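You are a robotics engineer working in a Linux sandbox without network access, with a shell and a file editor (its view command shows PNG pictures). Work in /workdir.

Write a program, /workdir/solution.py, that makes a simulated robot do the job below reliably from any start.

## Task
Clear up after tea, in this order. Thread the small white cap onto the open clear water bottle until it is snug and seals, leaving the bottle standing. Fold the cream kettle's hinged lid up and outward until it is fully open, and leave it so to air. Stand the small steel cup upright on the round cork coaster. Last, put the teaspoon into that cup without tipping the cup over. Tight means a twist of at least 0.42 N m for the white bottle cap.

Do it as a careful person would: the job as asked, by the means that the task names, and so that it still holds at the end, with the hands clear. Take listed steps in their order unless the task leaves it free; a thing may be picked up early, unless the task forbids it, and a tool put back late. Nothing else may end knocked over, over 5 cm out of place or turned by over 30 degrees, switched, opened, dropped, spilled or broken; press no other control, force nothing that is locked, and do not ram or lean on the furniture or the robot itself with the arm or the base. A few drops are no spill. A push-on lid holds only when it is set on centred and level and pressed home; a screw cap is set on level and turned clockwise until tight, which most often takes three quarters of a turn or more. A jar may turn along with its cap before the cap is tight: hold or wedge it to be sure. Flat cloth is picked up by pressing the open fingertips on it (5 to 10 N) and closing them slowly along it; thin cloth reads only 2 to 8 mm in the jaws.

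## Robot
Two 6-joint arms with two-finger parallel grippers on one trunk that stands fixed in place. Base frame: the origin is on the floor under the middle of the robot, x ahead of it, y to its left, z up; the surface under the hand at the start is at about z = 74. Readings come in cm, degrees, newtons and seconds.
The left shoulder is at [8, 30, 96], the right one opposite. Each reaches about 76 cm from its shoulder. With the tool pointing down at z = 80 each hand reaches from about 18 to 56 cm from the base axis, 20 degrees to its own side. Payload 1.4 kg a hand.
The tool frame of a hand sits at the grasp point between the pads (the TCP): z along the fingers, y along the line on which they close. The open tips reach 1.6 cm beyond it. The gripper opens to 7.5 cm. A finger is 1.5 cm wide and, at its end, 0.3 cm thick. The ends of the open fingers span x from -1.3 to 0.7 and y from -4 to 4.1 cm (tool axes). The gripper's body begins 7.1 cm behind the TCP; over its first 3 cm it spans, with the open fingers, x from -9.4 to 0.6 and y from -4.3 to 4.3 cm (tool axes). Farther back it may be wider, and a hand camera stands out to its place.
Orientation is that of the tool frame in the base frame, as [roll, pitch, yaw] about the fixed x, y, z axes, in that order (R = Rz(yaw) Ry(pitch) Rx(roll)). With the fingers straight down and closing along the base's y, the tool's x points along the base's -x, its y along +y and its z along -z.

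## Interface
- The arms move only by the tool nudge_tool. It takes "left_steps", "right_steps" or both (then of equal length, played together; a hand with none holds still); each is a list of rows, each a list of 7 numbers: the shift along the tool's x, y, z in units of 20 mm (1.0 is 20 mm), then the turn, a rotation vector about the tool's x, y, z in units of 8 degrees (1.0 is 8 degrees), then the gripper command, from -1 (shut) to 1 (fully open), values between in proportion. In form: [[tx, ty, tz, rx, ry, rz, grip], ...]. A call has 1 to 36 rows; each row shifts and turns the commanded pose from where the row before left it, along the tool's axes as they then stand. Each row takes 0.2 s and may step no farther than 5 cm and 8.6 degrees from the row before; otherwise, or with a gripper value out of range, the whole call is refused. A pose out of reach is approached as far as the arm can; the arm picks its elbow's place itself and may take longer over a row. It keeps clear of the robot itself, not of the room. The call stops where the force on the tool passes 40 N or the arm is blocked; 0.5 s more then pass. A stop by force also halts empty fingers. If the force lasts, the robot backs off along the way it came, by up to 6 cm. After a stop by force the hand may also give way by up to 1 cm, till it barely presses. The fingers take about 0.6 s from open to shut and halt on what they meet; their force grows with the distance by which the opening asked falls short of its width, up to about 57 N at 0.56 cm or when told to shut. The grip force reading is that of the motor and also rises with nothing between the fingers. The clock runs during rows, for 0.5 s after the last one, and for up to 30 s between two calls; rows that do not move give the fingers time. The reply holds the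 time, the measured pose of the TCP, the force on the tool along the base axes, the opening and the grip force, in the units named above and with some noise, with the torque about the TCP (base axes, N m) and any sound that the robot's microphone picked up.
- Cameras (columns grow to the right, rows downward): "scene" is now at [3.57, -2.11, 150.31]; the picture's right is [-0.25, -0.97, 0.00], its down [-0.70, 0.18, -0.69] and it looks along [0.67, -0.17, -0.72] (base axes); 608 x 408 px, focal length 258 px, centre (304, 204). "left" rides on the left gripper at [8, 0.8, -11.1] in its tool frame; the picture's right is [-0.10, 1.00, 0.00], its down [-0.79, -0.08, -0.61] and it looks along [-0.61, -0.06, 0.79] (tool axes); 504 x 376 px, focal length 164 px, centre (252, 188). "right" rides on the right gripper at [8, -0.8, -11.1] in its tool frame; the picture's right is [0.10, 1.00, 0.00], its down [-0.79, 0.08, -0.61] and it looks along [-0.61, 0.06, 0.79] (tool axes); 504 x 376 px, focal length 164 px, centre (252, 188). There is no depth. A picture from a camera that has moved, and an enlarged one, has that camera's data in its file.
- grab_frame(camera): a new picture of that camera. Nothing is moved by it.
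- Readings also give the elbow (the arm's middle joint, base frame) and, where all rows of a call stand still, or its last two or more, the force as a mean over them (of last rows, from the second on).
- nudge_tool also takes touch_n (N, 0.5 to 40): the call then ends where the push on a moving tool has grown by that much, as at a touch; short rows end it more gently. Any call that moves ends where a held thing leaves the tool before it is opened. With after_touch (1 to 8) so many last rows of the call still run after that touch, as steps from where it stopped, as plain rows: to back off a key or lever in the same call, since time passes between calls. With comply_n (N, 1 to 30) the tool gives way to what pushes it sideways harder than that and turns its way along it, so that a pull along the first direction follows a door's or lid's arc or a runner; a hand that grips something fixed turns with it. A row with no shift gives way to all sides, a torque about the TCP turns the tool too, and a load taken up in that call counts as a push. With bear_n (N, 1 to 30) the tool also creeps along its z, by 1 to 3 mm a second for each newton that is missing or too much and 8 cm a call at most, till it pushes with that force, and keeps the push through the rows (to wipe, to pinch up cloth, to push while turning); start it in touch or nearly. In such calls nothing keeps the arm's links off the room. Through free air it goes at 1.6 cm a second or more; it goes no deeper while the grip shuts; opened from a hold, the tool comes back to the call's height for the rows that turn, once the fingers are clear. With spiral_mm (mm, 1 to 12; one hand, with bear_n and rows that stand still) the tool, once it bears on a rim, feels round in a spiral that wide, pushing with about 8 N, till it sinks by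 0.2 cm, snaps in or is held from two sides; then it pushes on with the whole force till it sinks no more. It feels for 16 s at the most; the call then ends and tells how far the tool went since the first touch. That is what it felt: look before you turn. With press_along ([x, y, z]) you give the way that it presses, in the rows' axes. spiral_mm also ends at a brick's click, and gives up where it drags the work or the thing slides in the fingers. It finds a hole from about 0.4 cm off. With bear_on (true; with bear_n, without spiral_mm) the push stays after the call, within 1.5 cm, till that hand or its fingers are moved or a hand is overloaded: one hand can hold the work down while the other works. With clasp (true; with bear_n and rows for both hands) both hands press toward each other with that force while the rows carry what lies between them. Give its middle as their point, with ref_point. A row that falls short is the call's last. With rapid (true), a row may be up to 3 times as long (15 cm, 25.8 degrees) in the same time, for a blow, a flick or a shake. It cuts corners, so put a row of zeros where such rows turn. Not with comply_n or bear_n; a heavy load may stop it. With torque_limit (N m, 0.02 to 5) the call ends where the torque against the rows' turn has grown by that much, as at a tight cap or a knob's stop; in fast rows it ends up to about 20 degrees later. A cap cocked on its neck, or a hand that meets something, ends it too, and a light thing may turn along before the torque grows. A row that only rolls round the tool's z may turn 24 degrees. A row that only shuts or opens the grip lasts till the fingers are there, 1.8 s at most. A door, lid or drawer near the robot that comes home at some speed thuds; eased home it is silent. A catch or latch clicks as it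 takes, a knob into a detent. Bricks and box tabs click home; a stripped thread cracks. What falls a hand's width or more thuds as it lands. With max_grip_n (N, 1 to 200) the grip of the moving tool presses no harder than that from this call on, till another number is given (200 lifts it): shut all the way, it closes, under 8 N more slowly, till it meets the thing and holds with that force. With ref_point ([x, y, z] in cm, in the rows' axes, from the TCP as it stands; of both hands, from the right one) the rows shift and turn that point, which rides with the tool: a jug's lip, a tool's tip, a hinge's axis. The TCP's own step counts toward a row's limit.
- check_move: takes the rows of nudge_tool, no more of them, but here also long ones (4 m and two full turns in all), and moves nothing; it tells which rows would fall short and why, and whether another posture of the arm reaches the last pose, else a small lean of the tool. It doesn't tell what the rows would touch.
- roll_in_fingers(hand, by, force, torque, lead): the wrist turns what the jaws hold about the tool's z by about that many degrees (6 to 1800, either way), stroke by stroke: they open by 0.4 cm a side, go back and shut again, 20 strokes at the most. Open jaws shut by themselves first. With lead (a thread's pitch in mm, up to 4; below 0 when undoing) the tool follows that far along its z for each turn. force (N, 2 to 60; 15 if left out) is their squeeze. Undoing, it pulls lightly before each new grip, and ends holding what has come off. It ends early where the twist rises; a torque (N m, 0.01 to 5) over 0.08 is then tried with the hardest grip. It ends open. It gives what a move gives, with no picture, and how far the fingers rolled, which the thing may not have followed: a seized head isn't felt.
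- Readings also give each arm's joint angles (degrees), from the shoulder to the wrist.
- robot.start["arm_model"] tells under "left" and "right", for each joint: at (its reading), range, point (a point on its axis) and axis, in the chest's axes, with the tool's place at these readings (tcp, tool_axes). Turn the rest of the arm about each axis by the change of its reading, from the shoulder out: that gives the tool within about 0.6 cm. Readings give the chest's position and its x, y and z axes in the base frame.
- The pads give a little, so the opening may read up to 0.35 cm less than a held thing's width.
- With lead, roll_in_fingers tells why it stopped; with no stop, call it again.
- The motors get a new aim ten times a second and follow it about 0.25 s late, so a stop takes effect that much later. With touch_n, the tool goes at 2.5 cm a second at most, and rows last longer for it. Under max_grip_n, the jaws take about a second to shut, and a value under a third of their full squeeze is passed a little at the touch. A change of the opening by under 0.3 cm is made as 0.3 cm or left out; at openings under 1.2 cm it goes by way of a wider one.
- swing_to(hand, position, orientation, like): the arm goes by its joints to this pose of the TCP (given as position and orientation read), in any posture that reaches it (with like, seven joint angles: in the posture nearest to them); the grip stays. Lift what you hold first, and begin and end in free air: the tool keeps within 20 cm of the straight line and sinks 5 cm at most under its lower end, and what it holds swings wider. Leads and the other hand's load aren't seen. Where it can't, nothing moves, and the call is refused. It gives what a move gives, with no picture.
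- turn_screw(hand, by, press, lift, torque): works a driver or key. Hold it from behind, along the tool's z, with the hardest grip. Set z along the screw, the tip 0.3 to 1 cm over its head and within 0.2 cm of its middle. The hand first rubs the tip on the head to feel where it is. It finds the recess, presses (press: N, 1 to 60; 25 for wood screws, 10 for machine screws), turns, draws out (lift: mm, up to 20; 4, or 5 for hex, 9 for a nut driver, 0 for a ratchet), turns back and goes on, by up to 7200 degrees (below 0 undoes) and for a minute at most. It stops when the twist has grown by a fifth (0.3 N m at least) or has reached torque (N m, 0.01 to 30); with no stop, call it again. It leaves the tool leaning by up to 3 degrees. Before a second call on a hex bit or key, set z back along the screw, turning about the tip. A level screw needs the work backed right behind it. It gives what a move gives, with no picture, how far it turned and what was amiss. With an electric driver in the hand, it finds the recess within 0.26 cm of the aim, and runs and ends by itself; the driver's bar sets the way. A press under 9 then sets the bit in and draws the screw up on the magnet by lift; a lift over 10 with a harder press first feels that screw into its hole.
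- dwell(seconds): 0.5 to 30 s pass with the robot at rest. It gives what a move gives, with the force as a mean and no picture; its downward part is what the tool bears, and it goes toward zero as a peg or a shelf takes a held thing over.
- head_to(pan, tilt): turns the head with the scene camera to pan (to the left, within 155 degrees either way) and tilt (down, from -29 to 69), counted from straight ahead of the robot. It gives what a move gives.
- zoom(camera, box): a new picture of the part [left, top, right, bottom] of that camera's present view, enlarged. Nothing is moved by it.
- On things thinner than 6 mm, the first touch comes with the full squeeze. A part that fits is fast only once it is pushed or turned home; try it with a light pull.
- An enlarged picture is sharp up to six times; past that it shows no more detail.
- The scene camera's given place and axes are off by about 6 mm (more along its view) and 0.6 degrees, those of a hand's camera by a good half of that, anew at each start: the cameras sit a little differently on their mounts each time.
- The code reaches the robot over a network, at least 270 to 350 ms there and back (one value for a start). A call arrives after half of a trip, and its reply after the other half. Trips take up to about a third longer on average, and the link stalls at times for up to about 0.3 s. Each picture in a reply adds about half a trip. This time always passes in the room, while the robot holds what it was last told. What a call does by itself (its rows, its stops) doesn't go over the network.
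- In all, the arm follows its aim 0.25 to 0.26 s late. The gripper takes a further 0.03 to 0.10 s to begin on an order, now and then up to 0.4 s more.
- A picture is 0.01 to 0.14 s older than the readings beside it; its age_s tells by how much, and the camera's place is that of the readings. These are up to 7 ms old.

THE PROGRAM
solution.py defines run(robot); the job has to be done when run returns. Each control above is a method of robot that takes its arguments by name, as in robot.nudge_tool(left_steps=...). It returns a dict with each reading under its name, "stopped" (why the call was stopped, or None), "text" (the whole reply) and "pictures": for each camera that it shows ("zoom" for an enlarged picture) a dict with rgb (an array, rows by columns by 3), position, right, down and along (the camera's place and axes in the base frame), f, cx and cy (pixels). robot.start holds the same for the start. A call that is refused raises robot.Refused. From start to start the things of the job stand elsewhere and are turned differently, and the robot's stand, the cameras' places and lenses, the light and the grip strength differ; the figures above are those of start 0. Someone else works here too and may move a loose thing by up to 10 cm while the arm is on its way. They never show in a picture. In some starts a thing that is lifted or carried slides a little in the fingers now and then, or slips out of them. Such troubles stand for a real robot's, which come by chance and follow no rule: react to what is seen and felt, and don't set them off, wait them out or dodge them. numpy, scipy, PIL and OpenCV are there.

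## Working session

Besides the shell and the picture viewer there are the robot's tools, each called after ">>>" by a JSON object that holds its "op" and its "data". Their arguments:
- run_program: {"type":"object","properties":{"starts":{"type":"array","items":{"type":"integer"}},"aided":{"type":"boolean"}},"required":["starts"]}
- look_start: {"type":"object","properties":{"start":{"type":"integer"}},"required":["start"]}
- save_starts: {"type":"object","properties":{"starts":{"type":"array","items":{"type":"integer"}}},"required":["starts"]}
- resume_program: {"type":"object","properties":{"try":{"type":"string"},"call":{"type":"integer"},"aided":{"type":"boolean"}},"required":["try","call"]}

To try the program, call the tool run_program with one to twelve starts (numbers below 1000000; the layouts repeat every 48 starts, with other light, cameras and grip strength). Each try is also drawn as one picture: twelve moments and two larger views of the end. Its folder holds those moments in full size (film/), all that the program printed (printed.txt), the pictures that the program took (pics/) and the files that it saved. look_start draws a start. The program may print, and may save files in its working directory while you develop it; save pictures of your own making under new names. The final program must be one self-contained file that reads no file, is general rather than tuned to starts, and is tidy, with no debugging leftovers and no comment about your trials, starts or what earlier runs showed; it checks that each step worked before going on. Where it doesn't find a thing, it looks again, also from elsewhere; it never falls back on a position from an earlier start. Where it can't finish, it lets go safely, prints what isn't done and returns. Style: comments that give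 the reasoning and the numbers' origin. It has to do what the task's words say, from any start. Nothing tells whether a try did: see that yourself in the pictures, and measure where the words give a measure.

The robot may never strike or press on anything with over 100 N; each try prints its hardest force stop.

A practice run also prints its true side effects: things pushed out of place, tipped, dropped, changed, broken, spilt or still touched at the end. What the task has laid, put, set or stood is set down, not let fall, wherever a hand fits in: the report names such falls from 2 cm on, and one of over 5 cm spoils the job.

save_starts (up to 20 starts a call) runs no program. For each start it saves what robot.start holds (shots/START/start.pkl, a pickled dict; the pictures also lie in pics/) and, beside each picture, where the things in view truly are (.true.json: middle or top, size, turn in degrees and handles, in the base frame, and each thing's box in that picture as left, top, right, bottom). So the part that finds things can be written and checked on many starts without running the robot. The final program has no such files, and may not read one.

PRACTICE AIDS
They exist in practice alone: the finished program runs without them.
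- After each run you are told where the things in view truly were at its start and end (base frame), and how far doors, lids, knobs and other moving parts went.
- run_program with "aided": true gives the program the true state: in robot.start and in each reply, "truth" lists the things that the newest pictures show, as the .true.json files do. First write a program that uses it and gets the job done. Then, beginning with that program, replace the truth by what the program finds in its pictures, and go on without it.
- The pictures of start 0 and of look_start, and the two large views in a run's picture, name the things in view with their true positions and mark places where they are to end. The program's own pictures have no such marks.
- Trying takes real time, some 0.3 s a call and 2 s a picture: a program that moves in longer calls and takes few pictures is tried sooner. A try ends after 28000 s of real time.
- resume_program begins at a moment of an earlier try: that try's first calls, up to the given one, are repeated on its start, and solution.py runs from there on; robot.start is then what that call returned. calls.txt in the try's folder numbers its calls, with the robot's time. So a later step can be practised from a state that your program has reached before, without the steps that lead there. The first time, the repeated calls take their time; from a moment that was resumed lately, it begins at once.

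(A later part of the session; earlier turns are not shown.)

```bash
cd /workdir; grep -E "^(wind|stroke|hold|cap|sweep|>>)" runs/015_start0/log.txt | cut -c1-220 | head -70
```

```text
hold 94.0 85.0 11.4 0.95 -0.62
cap 25.0 3.55830341897898 1.4276315789473684
cap seen [55.5  15.73 74.  ] [55.46 15.75 74.  ] 1.0 1.0
sweep -5.0 -100.0 held [0.18 0.06 1.94]
>> over [-0.09  0.15 18.23] white bottle cap:[45.3, 2.4, 93.1] y175.0 t1 water bottle:[45.3, 2.4, 83.0] y82.0 t0
>> down [ 0.23  0.04 16.98] white bottle cap:[45.6, 2.2, 92.0] y174.0 t5 water bottle:[45.5, 2.2, 83.0] y83.0 t1
stroke 0 None -98.19685668127352 [-5.1, 2.4, 1.7] [0.04, -0.14, 0.01] [-1.4, -1.0, 2.6] [-0.13, 0.01, -0.05]
>> stroke [ 0.45  0.13 16.82] white bottle cap:[45.6, 2.3, 91.8] y81.0 t1 water bottle:[45.5, 2.2, 83.0] y83.0 t1
stroke 1 None -97.52293471551106 [-5.0, 2.9, 2.0] [-0.14, -0.21, 0.07] [-0.7, -1.1, 1.0] [0.09, 0.1, 0.04]
>> stroke [ 0.28  0.11 16.76] white bottle cap:[45.5, 2.2, 91.7] y-12.0 t1 water bottle:[45.4, 2.2, 83.0] y83.0 t1
stroke 2 None -96.92643783499797 [-4.4, 2.8, 1.0] [-0.08, 0.2, 0.05] [-1.4, -1.9, 1.3] [-0.07, -0.12, 0.05]
>> stroke [ 0.09  0.21 16.48] white bottle cap:[45.4, 2.2, 91.6] y-103.0 t0 water bottle:[45.4, 2.2, 83.0] y84.0 t0
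stroke 3 None -97.7420981114831 [-4.4, 2.9, 1.6] [-0.12, -0.12, 0.05] [-1.0, -1.2, 0.9] [0.06, -0.07, 0.0]
>> stroke [ 0.29  0.07 16.34] white bottle cap:[45.5, 2.2, 91.5] y162.0 t0 water bottle:[45.4, 2.3, 83.0] y84.0 t0
stroke 4 None -97.92696403397059 [-6.2, 3.3, 0.3] [-0.11, -0.24, 0.09] [-0.6, -1.5, 1.2] [0.07, 0.02, 0.04]
>> stroke [ 0.36  0.22 16.16] white bottle cap:[45.5, 2.2, 91.4] y68.0 t1 water bottle:[45.5, 2.3, 83.0] y83.0 t1
stroke 5 stopped in row 11 (left hand): the torque grew by the amount asked; the commanded pose is now the measured one -32.92987023739613 [0.3, -0.5, 0.5] [-0.06, 0.01, -0.13] [0.4, 0.2, -0.2] [-0.07, -0.02, 0.07]
>> stroke [ 0.05  0.23 16.2 ] white bottle cap:[45.5, 2.3, 91.3] y41.0 t0 water bottle:[45.5, 2.3, 83.0] y84.0 t0
wind 2.0 0.7 R 94.0 0.26 -0.15 white bottle cap:[45.5, 2.3, 91.3] y40.0 t0 water bottle:[45.5, 2.3, 83.0] y83.0 t0 None []
wind 4.5 2.5 R 93.9 0.4 -0.25 white bottle cap:[45.6, 2.3, 91.3] y39.0 t1 water bottle:[45.5, 2.3, 83.0] y83.0 t0 None []
wind 7.0 4.4 R 93.8 0.44 -0.28 white bottle cap:[45.6, 2.3, 91.3] y37.0 t1 water bottle:[45.5, 2.3, 83.0] y83.0 t1 None []
wind 9.5 6.7 R 93.7 0.52 -0.32 white bottle cap:[45.6, 2.4, 91.3] y35.0 t1 water bottle:[45.5, 2.3, 83.0] y83.0 t1 None []
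wind 12.0 8.8 R 93.6 0.54 -0.37 white bottle cap:[45.6, 2.4, 91.3] y34.0 t1 water bottle:[45.5, 2.3, 83.0] y83.0 t1 None []
wind 14.5 11.1 R 93.5 0.56 -0.4 white bottle cap:[45.7, 2.4, 91.3] y32.0 t1 water bottle:[45.6, 2.3, 83.0] y83.0 t1 None []
wind 17.0 13.3 R 93.3 0.67 -0.45 white bottle cap:[45.7, 2.4, 91.4] y30.0 t1 water bottle:[45.6, 2.4, 83.0] y83.0 t1 None []
wind 19.5 15.6 R 93.2 0.71 -0.51 white bottle cap:[45.7, 2.4, 91.3] y29.0 t1 water bottle:[45.6, 2.4, 83.0] y83.0 t1 None []
wind 22.0 17.6 R 93.1 0.73 -0.52 white bottle cap:[45.8, 2.4, 91.4] y27.0 t1 water bottle:[45.6, 2.4, 83.0] y82.0 t1 None []
wind 24.5 20.1 R 93.0 0.83 -0.57 white bottle cap:[45.8, 2.5, 91.4] y25.0 t1 water bottle:[45.7, 2.4, 83.0] y82.0 t1 None []
wind 27.0 22.4 R 92.9 0.8 -0.61 white bottle cap:[45.9, 2.4, 91.4] y23.0 t1 water bottle:[45.7, 2.4, 83.0] y82.0 t1 None []
wind 29.5 25.1 R 92.5 0.8 -0.62 white bottle cap:[45.9, 2.4, 91.3] y21.0 t1 water bottle:[45.9, 2.4, 83.0] y82.0 t1 None []
wind 32.0 27.5 R 92.4 0.84 -0.62 white bottle cap:[46.0, 2.4, 91.3] y19.0 t0 water bottle:[46.0, 2.5, 83.0] y81.0 t0 None []
wind 34.5 29.2 R 92.3 0.86 -0.85 white bottle cap:[46.0, 2.5, 91.3] y18.0 t1 water bottle:[46.0, 2.5, 83.0] y79.0 t0 None []
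wind 37.0 32.0 R 92.2 0.82 -0.78 white bottle cap:[45.9, 2.4, 91.3] y15.0 t1 water bottle:[46.1, 2.4, 83.0] y77.0 t1 None []
wind 39.5 35.9 R 92.4 0.6 -0.53 white bottle cap:[45.9, 2.4, 91.4] y11.0 t2 water bottle:[46.1, 2.5, 83.0] y73.0 t2 None []
wind 42.0 39.3 R 92.4 0.46 -0.39 white bottle cap:[45.9, 2.5, 91.4] y8.0 t2 water bottle:[46.2, 2.5, 83.0] y70.0 t2 None []
wind 44.5 41.1 R 92.3 0.65 -0.42 white bottle cap:[45.9, 2.4, 91.4] y7.0 t2 water bottle:[46.2, 2.5, 83.0] y68.0 t2 None []
wind 47.0 43.2 R 92.1 0.69 -0.5 white bottle cap:[46.0, 2.5, 91.4] y5.0 t2 water bottle:[46.2, 2.5, 83.0] y67.0 t2 None []
wind 49.5 44.7 R 91.7 0.88 -0.66 white bottle cap:[46.1, 2.5, 91.4] y4.0 t2 water bottle:[46.4, 2.6, 83.0] y66.0 t2 None []
```

```bash
cd /workdir; wc -l dev/src/*.py dev/*.py; cat dev/build.sh; cat dev/src/00_head.py dev/src/10_geometry.py dev/src/20_arm.py
```

```text
   13 dev/src/00_head.py
  114 dev/src/10_geometry.py
   88 dev/src/20_arm.py
  147 dev/src/30_view.py
  170 dev/src/40_things.py
  237 dev/src/50_hand.py
  112 dev/src/60_rig.py
   40 dev/src/65_find.py
  111 dev/src/70_bottle.py
   47 dev/src/90_debug.py
   40 dev/an1.py
   20 dev/an2.py
   12 dev/an3.py
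   46 dev/ba.py
   91 dev/base.py
   14 dev/col.py
   34 dev/e1.py
   11 dev/e2.py
   15 dev/e3.py
   12 dev/e4.py
   33 dev/e5.py
   23 dev/e6.py
   17 dev/e7.py
   40 dev/e8.py
   33 dev/lib.py
   15 dev/mont.py
   68 dev/reg.py
   14 dev/sh.py
    7 dev/t1.py
    7 dev/t10.py
   11 dev/t11.py
   18 dev/t2.py
   14 dev/t3.py
   15 dev/t4.py
   17 dev/t5.py
   37 dev/t6.py
   12 dev/t7.py
   18 dev/t8.py
   20 dev/t9.py
   21 dev/tab.py
 1814 total
#!/bin/bash
# build.sh final | build.sh extra.py...
cd /workdir
if [ "$1" = final ]; then cat dev/src/[0-8]*.py > solution.py; else cat dev/src/*.py "$@" > solution.py; fi
python3 -m py_compile solution.py && wc -l solution.py
"""Clear up after tea: cap the bottle, open the kettle, cup on coaster, spoon in cup.

Lengths are in cm in the base frame; angles are in degrees unless a line says otherwise.
"""
from functools import cached_property

import cv2
import numpy as np
from scipy.optimize import least_squares
from scipy.sparse.csgraph import dijkstra
from scipy.spatial.distance import cdist
from scipy.spatial.transform import Rotation


# ---------------------------------------------------------------------------- geometry

TABLE = 74.0
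UP = np.array([0.0, 0.0, 1.0])
SIDE = {"left": 1.0, "right": -1.0}
OTHER = {"left": "right", "right": "left"}


def about(axis, angle):
    """Rotation matrices about coordinate axis 0, 1 or 2; angle may be an array."""
    angle = np.radians(angle)
    i, j = (axis + 1) % 3, (axis + 2) % 3
    R = np.zeros(np.shape(angle) + (3, 3))
    R[..., axis, axis] = 1
    R[..., i, i] = R[..., j, j] = np.cos(angle)
    R[..., j, i] = np.sin(angle)
    R[..., i, j] = -np.sin(angle)
    return R


def turned(vector):
    """Rotation matrix of a rotation vector."""
    return Rotation.from_rotvec(vector, degrees=True).as_matrix()


def turn_of(R):
    """Rotation vector of a rotation matrix."""
    return Rotation.from_matrix(R).as_rotvec(degrees=True)


def aim(heading, lean=0.0, bank=0.0):
    """Tool axes with the fingers down, tipped toward `heading` by `lean` and sideways by `bank`.

    Without bank the jaws close along a level line, across the heading.
    """
    return about(2, heading) @ about(0, bank) @ about(1, 180 - np.asarray(lean, float))


def level(heading):
    """Level unit vectors that point along the headings."""
    return about(2, heading)[..., 0]


def bearing(vector):
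    return np.degrees(np.arctan2(vector[..., 1], vector[..., 0]))


def wrap(angle):
    return (angle + 180) % 360 - 180


def ramp(value, zero, one):
    """0 at `zero`, 1 at `one`, straight in between."""
    return np.clip((value - zero) / (one - zero), 0, 1)


def grid(*values):
    """All combinations of the values, as one flat array for each."""
    return [v.ravel().astype(float) for v in np.meshgrid(*values, indexing="ij")]


class Pose:
    """A frame (or an array of frames): origin p and axes R."""

    def __init__(self, p, R):
        self.p, self.R = np.asarray(p, float), np.asarray(R, float)

    def __matmul__(self, other):
        return Pose(self.at(other.p), self.R @ other.R)

    def __getitem__(self, index):
        return Pose(np.broadcast_to(self.p, self.R.shape[:-1])[index], self.R[index])

    def at(self, local):
        """Where a point given in this frame lies."""
        return self.p + (self.R @ np.asarray(local, float)[..., None])[..., 0]

    def inverse(self):
        back = np.swapaxes(self.R, -1, -2)
        return Pose(-(back @ self.p[..., None])[..., 0], back)

    def shifted(self, by):
        return Pose(self.p + by, self.R)

    def corrected(self, error):
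        """Shifted by error[:3] and turned about its origin by the rotation vector error[3:]."""
        return Pose(self.p + error[:3], turned(error[3:]) @ self.R)

    def error_to(self, other):
        return np.r_[other.p - self.p, turn_of(other.R @ self.R.T)]

    def distance(self, other, per_degree=0.1):
        error = self.error_to(other)
        return max(np.linalg.norm(error[:3]), per_degree * np.linalg.norm(error[3:]))

    def swung(self, pivot, R):
        """Turned by R about the point `pivot`."""
        return Pose(pivot + (R @ (self.p - pivot)[..., None])[..., 0], R @ self.R)


def placing(local, point, R):
    """The pose with axes R that puts its own point `local` on `point`."""
    return Pose(point - R @ np.asarray(local, float), R)



def between_poses(poses, step, turn):
    """The poses with as many more between them as keep each step within `step` cm and `turn` degrees."""
    path = [poses[0]]
    for here, there in zip(poses, poses[1:]):
        count = max(1, int(np.ceil(here.distance(there, step / turn) / step)))
        path += [here.corrected(here.error_to(there) * k / count) for k in range(1, count + 1)]
    return path

# ---------------------------------------------------------------------------- arm model

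# Link lengths and joint ranges as in robot.start["arm_model"]. The joints used here are heading,
# shoulder, elbow, wrist pitch, wrist yaw (0 is straight) and roll.
ARM_BASE = {hand: np.array([6.0, 30.0 * side, 96.0]) for hand, side in SIDE.items()}
SHOULDER, UPPER_ARM, WRIST = 2.0, 26.4, 7.4
FOREARM = np.array([-6.0, 0.0, 24.5])
HAND = np.array([4.4, 0.0, 16.6])
ELBOW_STRAIGHT = np.degrees(np.arctan2(-FOREARM[0], FOREARM[2]))
JOINT_LOW = np.array([-140, -88, ELBOW_STRAIGHT, -88, -88, -118])
JOINT_HIGH = np.array([140, 118, 175, 88, 88, 118])
OPEN = 7.5


def links(hand, q):
    """Shoulder, elbow, wrist pitch point, wrist yaw frame and tool frame at the joint angles q."""
    q = np.asarray(q, float)
    plane = about(2, q[..., 0])
    shoulder = ARM_BASE[hand] + SHOULDER * plane[..., 0]
    elbow = shoulder + UPPER_ARM * (plane @ about(1, q[..., 1]))[..., 2]
    wrist = elbow + plane @ about(1, q[..., 1] + q[..., 2]) @ FOREARM
    R = plane @ about(1, q[..., 1] + q[..., 2] + q[..., 3])
    yaw = Pose(wrist + WRIST * R[..., 2], R)
    R = R @ about(0, q[..., 4]) @ about(2, q[..., 5])
    return shoulder, elbow, wrist, yaw, Pose(yaw.p + R @ HAND, R)


def forward(hand, q):
    return links(hand, q)[-1]


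def inverse(hand, tool):
    """Joint angles (elbow up) for tool poses. Out of reach, the elbow angle leaves its range."""
    centre = tool.p - tool.R @ HAND - ARM_BASE[hand]
    heading = bearing(centre)
    M = about(2, -heading) @ tool.R
    pitch = np.arctan2(M[..., 0, 2], M[..., 2, 2]) % (2 * np.pi)
    out = np.hypot(centre[..., 0], centre[..., 1]) - SHOULDER - WRIST * np.sin(pitch)
    up = centre[..., 2] - WRIST * np.cos(pitch)
    fore = np.linalg.norm(FOREARM)
    cosine = (out ** 2 + up ** 2 - UPPER_ARM ** 2 - fore ** 2) / (2 * UPPER_ARM * fore)
    bend = np.sign(1 - cosine) * np.arccos(np.clip(1 - np.abs(1 - cosine), -1, 1))
    shoulder = np.degrees(np.arctan2(out, up) - np.arctan2(fore * np.sin(bend), UPPER_ARM + fore * np.cos(bend)))
    elbow = np.degrees(bend) + ELBOW_STRAIGHT
    return np.stack([heading, shoulder, elbow, np.degrees(pitch) - shoulder - elbow,
                     -np.degrees(np.arcsin(np.clip(M[..., 1, 2], -1, 1))),
                     np.degrees(np.arctan2(M[..., 1, 0], M[..., 1, 1]))], -1)


def slack(q):
    """Degrees left to the nearest end of a joint's range."""
    return np.minimum(q - JOINT_LOW, JOINT_HIGH - q).min(-1)


# The hand as balls (x, y, z, radius in tool axes), from the given outline and from side views.
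# A finger's y counts outward from its pad.
FINGER_BALLS = np.array([[-0.3, 0.2, 0.9, 0.7], [-0.5, 0.5, -0.6, 1.0], [-1.2, 0.9, -2.4, 1.5],
                         [-2.3, 1.4, -4.8, 2.2], [-1.6, 1.6, -7.8, 2.2], [-6.4, 1.2, -8.4, 2.4]])
PALM_BALLS = np.array([[-2.2, 0, -9.0, 3.0], [-6.6, 0, -9.0, 3.0], [-4.4, 0, -12.5, 3.3], [-4.4, 0, -16.6, 3.5],
                       [1.0, 0, -12.5, 1.3], [3.5, 0, -12.3, 1.3], [6.0, 0, -12.1, 1.3], [8.6, 0, -11.9, 2.1]])


def arm_balls(hand, q, gap, load=None):
    """Middles and radii of balls that cover an arm; `load` adds balls that ride with the tool."""
    shoulder, elbow, wrist, yaw, tool = links(hand, q)
    finger = FINGER_BALLS + [0, gap / 2, 0, 0]
    riding = np.vstack([finger, finger * [1, -1, 1, 1], PALM_BALLS] + ([] if load is None else [load]))
    along = [wrist + (elbow - wrist) * t for t in (0, 0.2, 0.4, 0.6, 0.8, 1)]
    along += [elbow + (shoulder - elbow) * t for t in (0.25, 0.5, 0.75, 1)]
    along += [yaw.at([-6.3, 0, 0]), yaw.at([-5.5, 0, -4.0])]  # the wrist yaw motor
    radii = [4.3, 4, 4, 4, 4.5, 5.5, 4.5, 4.5, 4.5, 5.5, 4.0, 3.5]
    middles = tool.p[..., None, :] + riding[:, :3] @ np.swapaxes(tool.R, -1, -2)
    return np.concatenate([middles, np.stack(along, -2)], -2), np.r_[riding[:, 3], radii]


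def clearance(balls, posts, other_arm):
    """Least gap from the balls to upright cylinders (x, y, radius, top) and to the other arm."""
    middles, radii = balls
    gaps = cdist(middles.reshape(-1, 3), other_arm[0]).reshape(*middles.shape[:-1], -1) - other_arm[1]
    gap = gaps.min(-1) - 1.0  # the robot refuses to come very near itself
    for x, y, radius, top in posts:
        aside = np.hypot(middles[..., 0] - x, middles[..., 1] - y) - radius
        above = middles[..., 2] - top
        outside = np.hypot(np.maximum(aside, 0), np.maximum(above, 0))
        gap = np.minimum(gap, outside + np.minimum(np.maximum(aside, above), 0))
    return (gap - radii).min(-1)
```

```bash
cd /workdir; cat dev/src/30_view.py dev/src/40_things.py
```

```text
# ---------------------------------------------------------------------------- pictures

# What a hand's camera sees of the hand itself (tool axes; a finger's y counts outward from its pad).
FINGER_OUTLINE = np.array([[0.5, -0.15, 1.9], [0.5, 0.55, 1.9], [-1.2, -0.15, 1.6], [-5.5, -0.15, -5.0],
                           [0.7, -0.15, -7.0], [0.7, 3.4, -6.5], [0.7, 3.4, -8.5]])
PALM_OUTLINE = np.array([[x, y, z] for x in (0.7, -9.4) for y in (-5.5, 5.5) for z in (-7.0, -14.0)])


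class View:
    """A picture with its camera pose (axes: right, down, along)."""

    def __init__(self, picture):
        self.rgb = np.asarray(picture["rgb"])
        self.f = picture["f"]
        self.centre = np.array([picture["cx"], picture["cy"]])
        axes = np.column_stack([picture["right"], picture["down"], picture["along"]])
        self.given = self.pose = Pose(picture["position"], Rotation.from_matrix(axes).as_matrix())
        self.size = np.array(self.rgb.shape[1::-1])
        self.seen = np.ones(self.rgb.shape[:2], np.float32)  # 0 where the robot is in the way
        # Ratios of the colours don't change in shadow; the 6 tames the grain in dark places.
        log = np.log(cv2.GaussianBlur(self.rgb.astype(np.float32), (0, 0), 0.7) + 6)
        self.tint = np.dstack([log[..., 0] - log[..., 1], log[..., 1] - log[..., 2], log[..., 1]])
        self.pale = log[..., 2] - log[..., 0]  # every thing of the job is less red than the wood
        reddish = self.tint[(self.tint[..., 0] > 0.6) & (self.tint[..., 2] > 2.8)]
        self.wood_seen = len(reddish) > 5000
        self.wood_tint = np.median(reddish, 0) if self.wood_seen else np.array([0.85, 0.6, 3.7], np.float32)

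    def project(self, points, pose=None):
        pose = pose or self.pose
        local = (np.asarray(points) - pose.p) @ pose.R
        pixels = self.centre + self.f * local[..., :2] / np.maximum(local[..., 2:], 0.5)
        return np.where(local[..., 2:] > 0.5, pixels, -1e4)

    def hit(self, pixels, height, pose=None):
        """Where the rays through the pixels meet a level plane."""
        pose = pose or self.pose
        flat = (np.asarray(pixels, float) - self.centre) / self.f
        rays = np.concatenate([flat, np.ones_like(flat[..., :1])], -1) @ pose.R.T
        return pose.p + rays * (height - pose.p[2]) / np.minimum(rays[..., 2:], -1e-3)

    def hide_balls(self, middles, radii):
        depth = (middles - self.pose.p) @ self.pose.R[:, 2]
        for pixel, radius, away in zip(self.project(middles), radii, depth):
            if away > 2 * radius and np.abs(pixel).max() < 5000:
                cv2.circle(self.seen, tuple(int(v) for v in pixel), int(1.15 * self.f * radius / away), 0, -1)

    def hide_own_hand(self, tool, gap):
        finger = FINGER_OUTLINE + [0, gap / 2, 0]
        for corners in (finger, finger * [1, -1, 1], PALM_OUTLINE):
            pixels = np.clip(self.project(tool.at(corners)), -5000, 5000)
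            cv2.fillConvexPoly(self.seen, cv2.convexHull(pixels.astype(np.int32)), 0)

    @cached_property
    def colours(self):
        """How well each pixel fits each material, 0 to 1.

        Red, yellow and light are counted from the table's own colour, which takes out the camera's
        cast. Typical values: cork -0.5, -0.1, 0.8; cream -0.6, -0.3, 0.9; steel -0.7, -0.45, 0.1;
        lid -0.8, -0.5, 0.4; bottle -0.8, -0.55, 1.1; cap -0.8, -0.55, 1.7.
        """
        red, yellow, light = np.moveaxis(self.tint - self.wood_tint, -1, 0)
        wood = ramp(red, -0.45, -0.22)
        grey = ramp(red, -0.4, -0.6) * ramp(yellow, -0.22, -0.38)
        cream = ramp(red, -0.35, -0.5) * ramp(yellow, -0.52, -0.43) * ramp(light, 0.0, 0.4)
        return {"wood": wood, "other": 1 - wood, "grey": grey, "cream": cream, "lid": (1 - wood) * (1 - cream),
                "cork": ramp(red, -0.22, -0.36) * ramp(red, -0.75, -0.62) * ramp(yellow, -0.38, -0.24),
                "dark": grey * ramp(light, 1.3, 0.8),
                "clear": grey * ramp(yellow, -0.35, -0.47) * ramp(light, 0.2, 0.6),
                "white": grey * ramp(light, 0.9, 1.4)}


def sample(image, pixels):
    """The image's values at the pixels (any shape of array), 0 outside it."""
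    flat = np.asarray(pixels, np.float32).reshape(-1, 2) - 0.5
    rows = np.pad(flat, ((0, -len(flat) % 512), (0, 0))).reshape(-1, 512, 2)
    values = cv2.remap(np.asarray(image, np.float32), rows, None, cv2.INTER_LINEAR)
    return values.ravel()[:len(flat)].reshape(np.shape(pixels)[:-1])


def blur(image, sigma):
    return cv2.GaussianBlur(image, (0, 0), sigma)


# The table top as a chart of 2.5 mm cells.
CELL = 0.25
CHART = np.stack(np.meshgrid(np.arange(12, 92, CELL), np.arange(-60, 60, CELL), [TABLE], indexing="ij"), -1)[:, :, 0]


def grain(view, pose=None):
    """The wood grain that a view shows, laid on the chart, and the cells where it shows it."""
    pixels = view.project(CHART, pose)
    bare = cv2.erode((view.colours["wood"] * view.seen > 0.5).astype(np.uint8), np.ones((3, 3), np.uint8))
    shown = (sample(bare, pixels) > 0.99).astype(np.float32)
    light = sample(np.log(view.rgb[..., :2].sum(-1, dtype=np.float32) + 10), pixels)

    def mean(values, sigma):
        return blur(values * shown, sigma) / (blur(shown, sigma) + 1e-4)

    streaks = (mean(light, 0.8) - mean(light, 3.5)) * shown
    return np.clip(streaks / (np.sqrt(mean(streaks ** 2, 6)) + 2e-3), -2.5, 2.5), shown


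def match_grain(chart, view, pose, half, reach):
    """Pixels of a view and the table points that they show, found by correlating patches of grain."""
    known, known_shown = chart
    streaks, shown = grain(view, pose)
    box = (2 * half + 1,) * 2
    usable = (cv2.blur(shown, box) > 0.8) & (cv2.blur(known_shown, box) > 0.6)
    edge = half + reach
    pixels, points = [], []
    for i, j in np.argwhere(usable[edge:-edge:10, edge:-edge:10]) * 10 + edge:
        fit = cv2.matchTemplate(known[i - edge:i + edge + 1, j - edge:j + edge + 1],
                                streaks[i - half:i + half + 1, j - half:j + half + 1], cv2.TM_CCORR_NORMED)
        a, b = np.unravel_index(fit.argmax(), fit.shape)
        if min(a, b) > 0 and max(a, b) < 2 * reach and fit[a, b] > 0.4:
            tops = [0.5 * (v[0] - v[2]) / min(v[0] - 2 * v[1] + v[2], -1e-6)
                    for v in (fit[a - 1:a + 2, b], fit[a, b - 1:b + 2])]
            pixels.append(view.project(CHART[i, j], pose))
            points.append(CHART[i, j] + CELL * np.array([a - reach + tops[0], b - reach + tops[1], 0]))
    return np.reshape(pixels, (-1, 2)), np.reshape(points, (-1, 3))


def register(chart, view, rough):
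    """A camera's true pose from the grain, with the matches that agree; None if too few do.

    `rough` is for a pose that may be off by several degrees, which is up to 6 cm on the table.
    """
    rounds = [(14, 26, (2.0, 1.0, 0.5))] * rough + [(14, 8, (0.5, 0.2)), (12, 3, (0.1,))]
    spread = np.array([2, 2, 2, 6, 6, 6]) * (1.0 if rough else 0.25)
    error = np.zeros(6)
    for half, reach, scales in rounds:
        pixels, points = match_grain(chart, view, view.pose.corrected(error), half, reach)
        if len(pixels) < 25:
            return None

        def misses(e):
            return (view.hit(pixels, TABLE, view.pose.corrected(e)) - points)[:, :2]

        for scale in scales:
            error = least_squares(lambda e: np.r_[misses(e).ravel(), scale * e / spread], error,
                                  loss="cauchy", f_scale=scale).x
    good = np.linalg.norm(misses(error), axis=1) < 0.15
    if good.sum() < 25 or good.mean() < 0.5:
        return None
    return view.pose.corrected(error), pixels[good], points[good]



# ---------------------------------------------------------------------------- things

def ring(radius, z, x=0.0, length=None):
    """Points round a level circle, or round an ellipse with the half `length` along x."""
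    return level(np.arange(0, 360, 7.5)) * [length or radius, radius, 0] + [x, 0, z]


def lathe(*profile):
    return np.vstack([ring(radius, z) for radius, z in profile])


def mirrored(*points):
    return np.vstack([points, np.array(points) * [1, -1, 1]])


class Shape:
    """A thing's look in its own frame (origin under its middle, x along its heading).

    Its outline is that of convex `pieces`; `posts` (x, radius, height) cover it as an obstacle.
    It is searched for by the `colour` that lies `inset` inside the outline of its `mark`.
    """

    def __init__(self, colour, pieces, posts, mark=None, inset=0.5, is_round=True):
        self.colour, self.pieces, self.posts = colour, pieces, posts
        self.mark, self.inset, self.is_round = mark or pieces, inset, is_round


# All sizes were measured in calibrated close-ups.
BOTTLE_HEIGHT, CAP_HEIGHT, CUP_HEIGHT, CUP_RADIUS, COASTER_HEIGHT = 17.9, 1.7, 5.2, 3.9, 0.6
NECK = lathe((2.0, 15.2), (1.95, BOTTLE_HEIGHT))
BOTTLE = Shape("clear", [lathe((3.15, 0), (3.47, 0.8), (3.52, 12.8), (3.24, 14.0), (2.64, 15.2)), NECK],
               [(0, 3.45, 14.5), (0, 2.2, BOTTLE_HEIGHT + 0.4)])
CAP = Shape("white", [lathe((2.18, 0), (2.18, CAP_HEIGHT))], [(0, 2.2, CAP_HEIGHT)])
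COASTER = Shape("cork", [lathe((5.0, 0), (5.0, COASTER_HEIGHT))], [(0, 5.0, COASTER_HEIGHT)])
# The cup's outer wall mirrors what it stands on, so only its rim and inside show.
CUP = Shape("grey", [ring(CUP_RADIUS, CUP_HEIGHT)], [(0, CUP_RADIUS, CUP_HEIGHT)])
SPOON = Shape("other", [mirrored([-7, 0.3, 0.3], [-6.6, 0.47, 0.3], [-4, 0.42, 0.6]),
                        mirrored([-4, 0.42, 0.6], [2.4, 0.22, 1.2]), ring(1.45, 1.2, 4.65, 2.35)],
              [(-5.5, 1.5, 0.8), (-2.5, 1.5, 1.2), (0.5, 1.5, 1.4), (4.6, 2.4, 1.4)], inset=0.25, is_round=False)
# The kettle heads from its spout to its handle, which is a tube round the given (x, z).
KNOB, HINGE = np.array([-1.25, 0, 22.3]), np.array([6.25, 0, 19.9])
HANDLE = np.vstack([lathe((0.4, -1.1), (0.9, -0.7), (1.18, 0), (0.9, 0.7), (0.4, 1.1)) + [x, 0, z]
                    for x, z in ((6.5, 18.5), (9.9, 18.5), (11.7, 17.4), (12.4, 15), (12.6, 7), (11.5, 5.3), (8, 4.4))])
KETTLE = Shape("lid", [lathe((8.0, 1.65), (7.95, 3.0), (6.0, 20.2)), HANDLE],
               [(0, 8.0, 6), (0, 7.5, 13), (0, 6.7, 21), (-6.3, 2.4, 20), (KNOB[0], 1.4, 23.1), (10, 4.0, 20)],
               mark=[ring(6.0, 20.0), mirrored([-8.2, 0.5, 19.6], [-4.5, 3.9, 19.6]), HANDLE[HANDLE[:, 2] > 16]],
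               is_round=False)

SHAPES = {"kettle": KETTLE, "bottle": BOTTLE, "coaster": COASTER, "cup": CUP, "spoon": SPOON, "cap": CAP}

# The ways in which a thing on the table can be off, each scaled by how far it may be.
ON_TABLE = np.diag([3.0, 3.0, 0, 0, 0, 20.0])


def hulls(view, pieces):
    return [piece[cv2.convexHull(view.project(piece).astype(np.float32), returnPoints=False).ravel()]
            for piece in pieces]


def outline(view, pieces, spacing):
    """Points along the outline that the view has of convex pieces, and the outward normals there."""
    rims = hulls(view, pieces)
    points, normals = [], []
    for rim in rims:
        edges = np.roll(rim, -1, 0) - rim
        across = np.cross(edges, rim - view.pose.p)
        run = np.r_[0, np.cumsum(np.linalg.norm(across, axis=1) / np.linalg.norm(rim - view.pose.p, axis=1))]
        at = np.arange(spacing / 2, run[-1], spacing)
        k = np.searchsorted(run, at) - 1
        along = rim[k] + edges[k] * ((at - run[k]) / np.diff(run)[k])[:, None]
        outward = across[k] / np.linalg.norm(across[k], axis=1, keepdims=True)
        free = np.ones(len(at), bool)
        for other in rims:
            if other is not rim:
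                walls = np.cross(np.roll(other, -1, 0) - other, other - view.pose.p)
                free &= ((along + 0.1 * outward - view.pose.p) @ walls.T > 0).any(1)
        points.append(along[free])
        normals.append(outward[free])
    return np.vstack(points), np.vstack(normals)


class Thing:
    """A shape at a pose; `fit` is the share of its visible outline that the pictures confirmed."""

    def __init__(self, shape, pose, fit=0.0, shown=0.0):
        self.shape, self.pose, self.fit, self.shown = shape, pose, fit, shown

    @property
    def p(self):
        return self.pose.p

    @property
    def is_there(self):
        return self.fit > 0.6 and self.shown > 0.25

    def pieces(self):
        return [self.pose.at(piece) for piece in self.shape.pieces]

    def points(self):
        return np.vstack(self.pieces())

    def posts(self):
        return [(*self.pose.at([x, 0, 0])[:2], radius, self.p[2] + height) for x, radius, height in self.shape.posts]

    def hide(self, view):
        """Masks it in a view, so that it isn't taken for the edge of something else."""
        for x, y, radius, top in self.posts():
            pixels = view.project(lathe((radius, self.p[2]), (radius, top)) + [x, y, 0])
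            if np.abs(pixels).max() < 9000:
                cv2.fillConvexPoly(view.seen, cv2.convexHull(pixels.astype(np.int32)), 0)

    def edges(self, view, reach):
        """The outline's visible points and normals, and how far outward the picture has its edge there."""
        points, normals = outline(view, self.pieces(), 0.25)
        steps = np.linspace(-1.5, 1.5, 37) * reach
        pixels = view.project(points[:, None] + steps[:, None] * normals[:, None])
        pale, seen = sample(view.pale, pixels), sample(view.seen, pixels) > 0.99
        window = np.r_[np.ones(3), 0, -np.ones(3)] / 3
        drop = cv2.filter2D(pale, -1, window[None], borderType=cv2.BORDER_REPLICATE)
        drop *= cv2.erode(seen.astype(np.uint8), np.ones((1, 7), np.uint8))
        best = (drop * np.exp(-0.25 * (steps / reach) ** 2)).argmax(1)
        near = np.maximum(drop, 0) ** 2 * (np.abs(np.arange(37) - best[:, None]) <= 3)
        offset = near @ steps / (near.sum(1) + 1e-9)
        shown = seen[:, 14:23].all(1)
        return points[shown], normals[shown], np.where(drop.max(1) > 0.12, offset, 9.0)[shown], shown.mean()

    def fitted(self, views, ways=ON_TABLE, reach=1.0):
        """The thing moved along `ways` till its outline lies on the edges in the views."""
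        thing, amounts = self, np.zeros(len(ways))
        for reach in np.maximum(reach * np.array([1, 1, 0.6, 0.4, 0.25, 0.25]), 0.25):
            *found, shown = zip(*(thing.edges(view, reach) for view in views))
            points, normals, offsets = (np.concatenate(part) for part in found)
            slopes = np.hstack([normals, np.radians(np.cross(points - thing.p, normals))]) @ ways.T
            change = np.zeros(len(ways))
            for scale in reach * np.array([1.5, 0.8, 0.4, 0.25, 0.25]):
                weights = (offsets < 9) / (1 + ((offsets - slopes @ change) / scale) ** 2) ** 2 / 0.15 ** 2
                change = np.linalg.solve(slopes.T * weights @ slopes + np.eye(len(ways)),
                                         slopes.T * weights @ offsets - amounts)
            amounts += change
            agree = np.abs(offsets - slopes @ change) < 0.15
            thing = Thing(self.shape, self.pose.corrected(amounts @ ways), agree.sum() / max(len(agree), 20), max(shown))
        return thing


def scan(view, shape, spots, count=3):
    """The likeliest few places for a shape among the spots: its colour inside its outline, none outside."""
    colour = view.colours[shape.colour]
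    middle = spots.mean(0)
    facing = bearing(middle - view.pose.p)
    points, normals = outline(view, [Pose(middle, about(2, facing)).at(piece) for piece in shape.mark], 0.8)
    inner, outer = ((points + way * normals - middle) @ about(2, facing) for way in (-shape.inset, 0.6))
    core = view.project(spots + inner[:, 2].mean() * UP)
    spots = spots[sample(colour, core) + 1 - sample(view.seen, core) > 0.3]
    turns = [0] if shape.is_round else np.arange(0, 360, 6.0)
    scores = np.zeros((len(turns), len(spots)))
    for k, turn in enumerate(turns if len(spots) else []):
        poses = Pose(spots[:, None], about(2, bearing(spots - view.pose.p) + turn)[:, None])
        inside, outside = view.project(poses.at(inner)), view.project(poses.at(outer))
        seen = sample(view.seen, inside) * sample(view.seen, outside)
        contrast = sample(colour, inside) - sample(colour, outside)
        scores[k] = (contrast * seen).sum(1) / np.maximum(seen.sum(1), 0.7 * len(inner))
    best = []
    while len(best) < count and scores.size and scores.max() > 0.15:
        k, n = np.unravel_index(scores.argmax(), scores.shape)
        heading = bearing(spots[n] - view.pose.p) + turns[k]
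        best.append(Thing(shape, Pose(spots[n], about(2, heading)), scores[k, n]))
        scores[:, np.linalg.norm(spots - spots[n], axis=1) < 3] = 0
    return best
```

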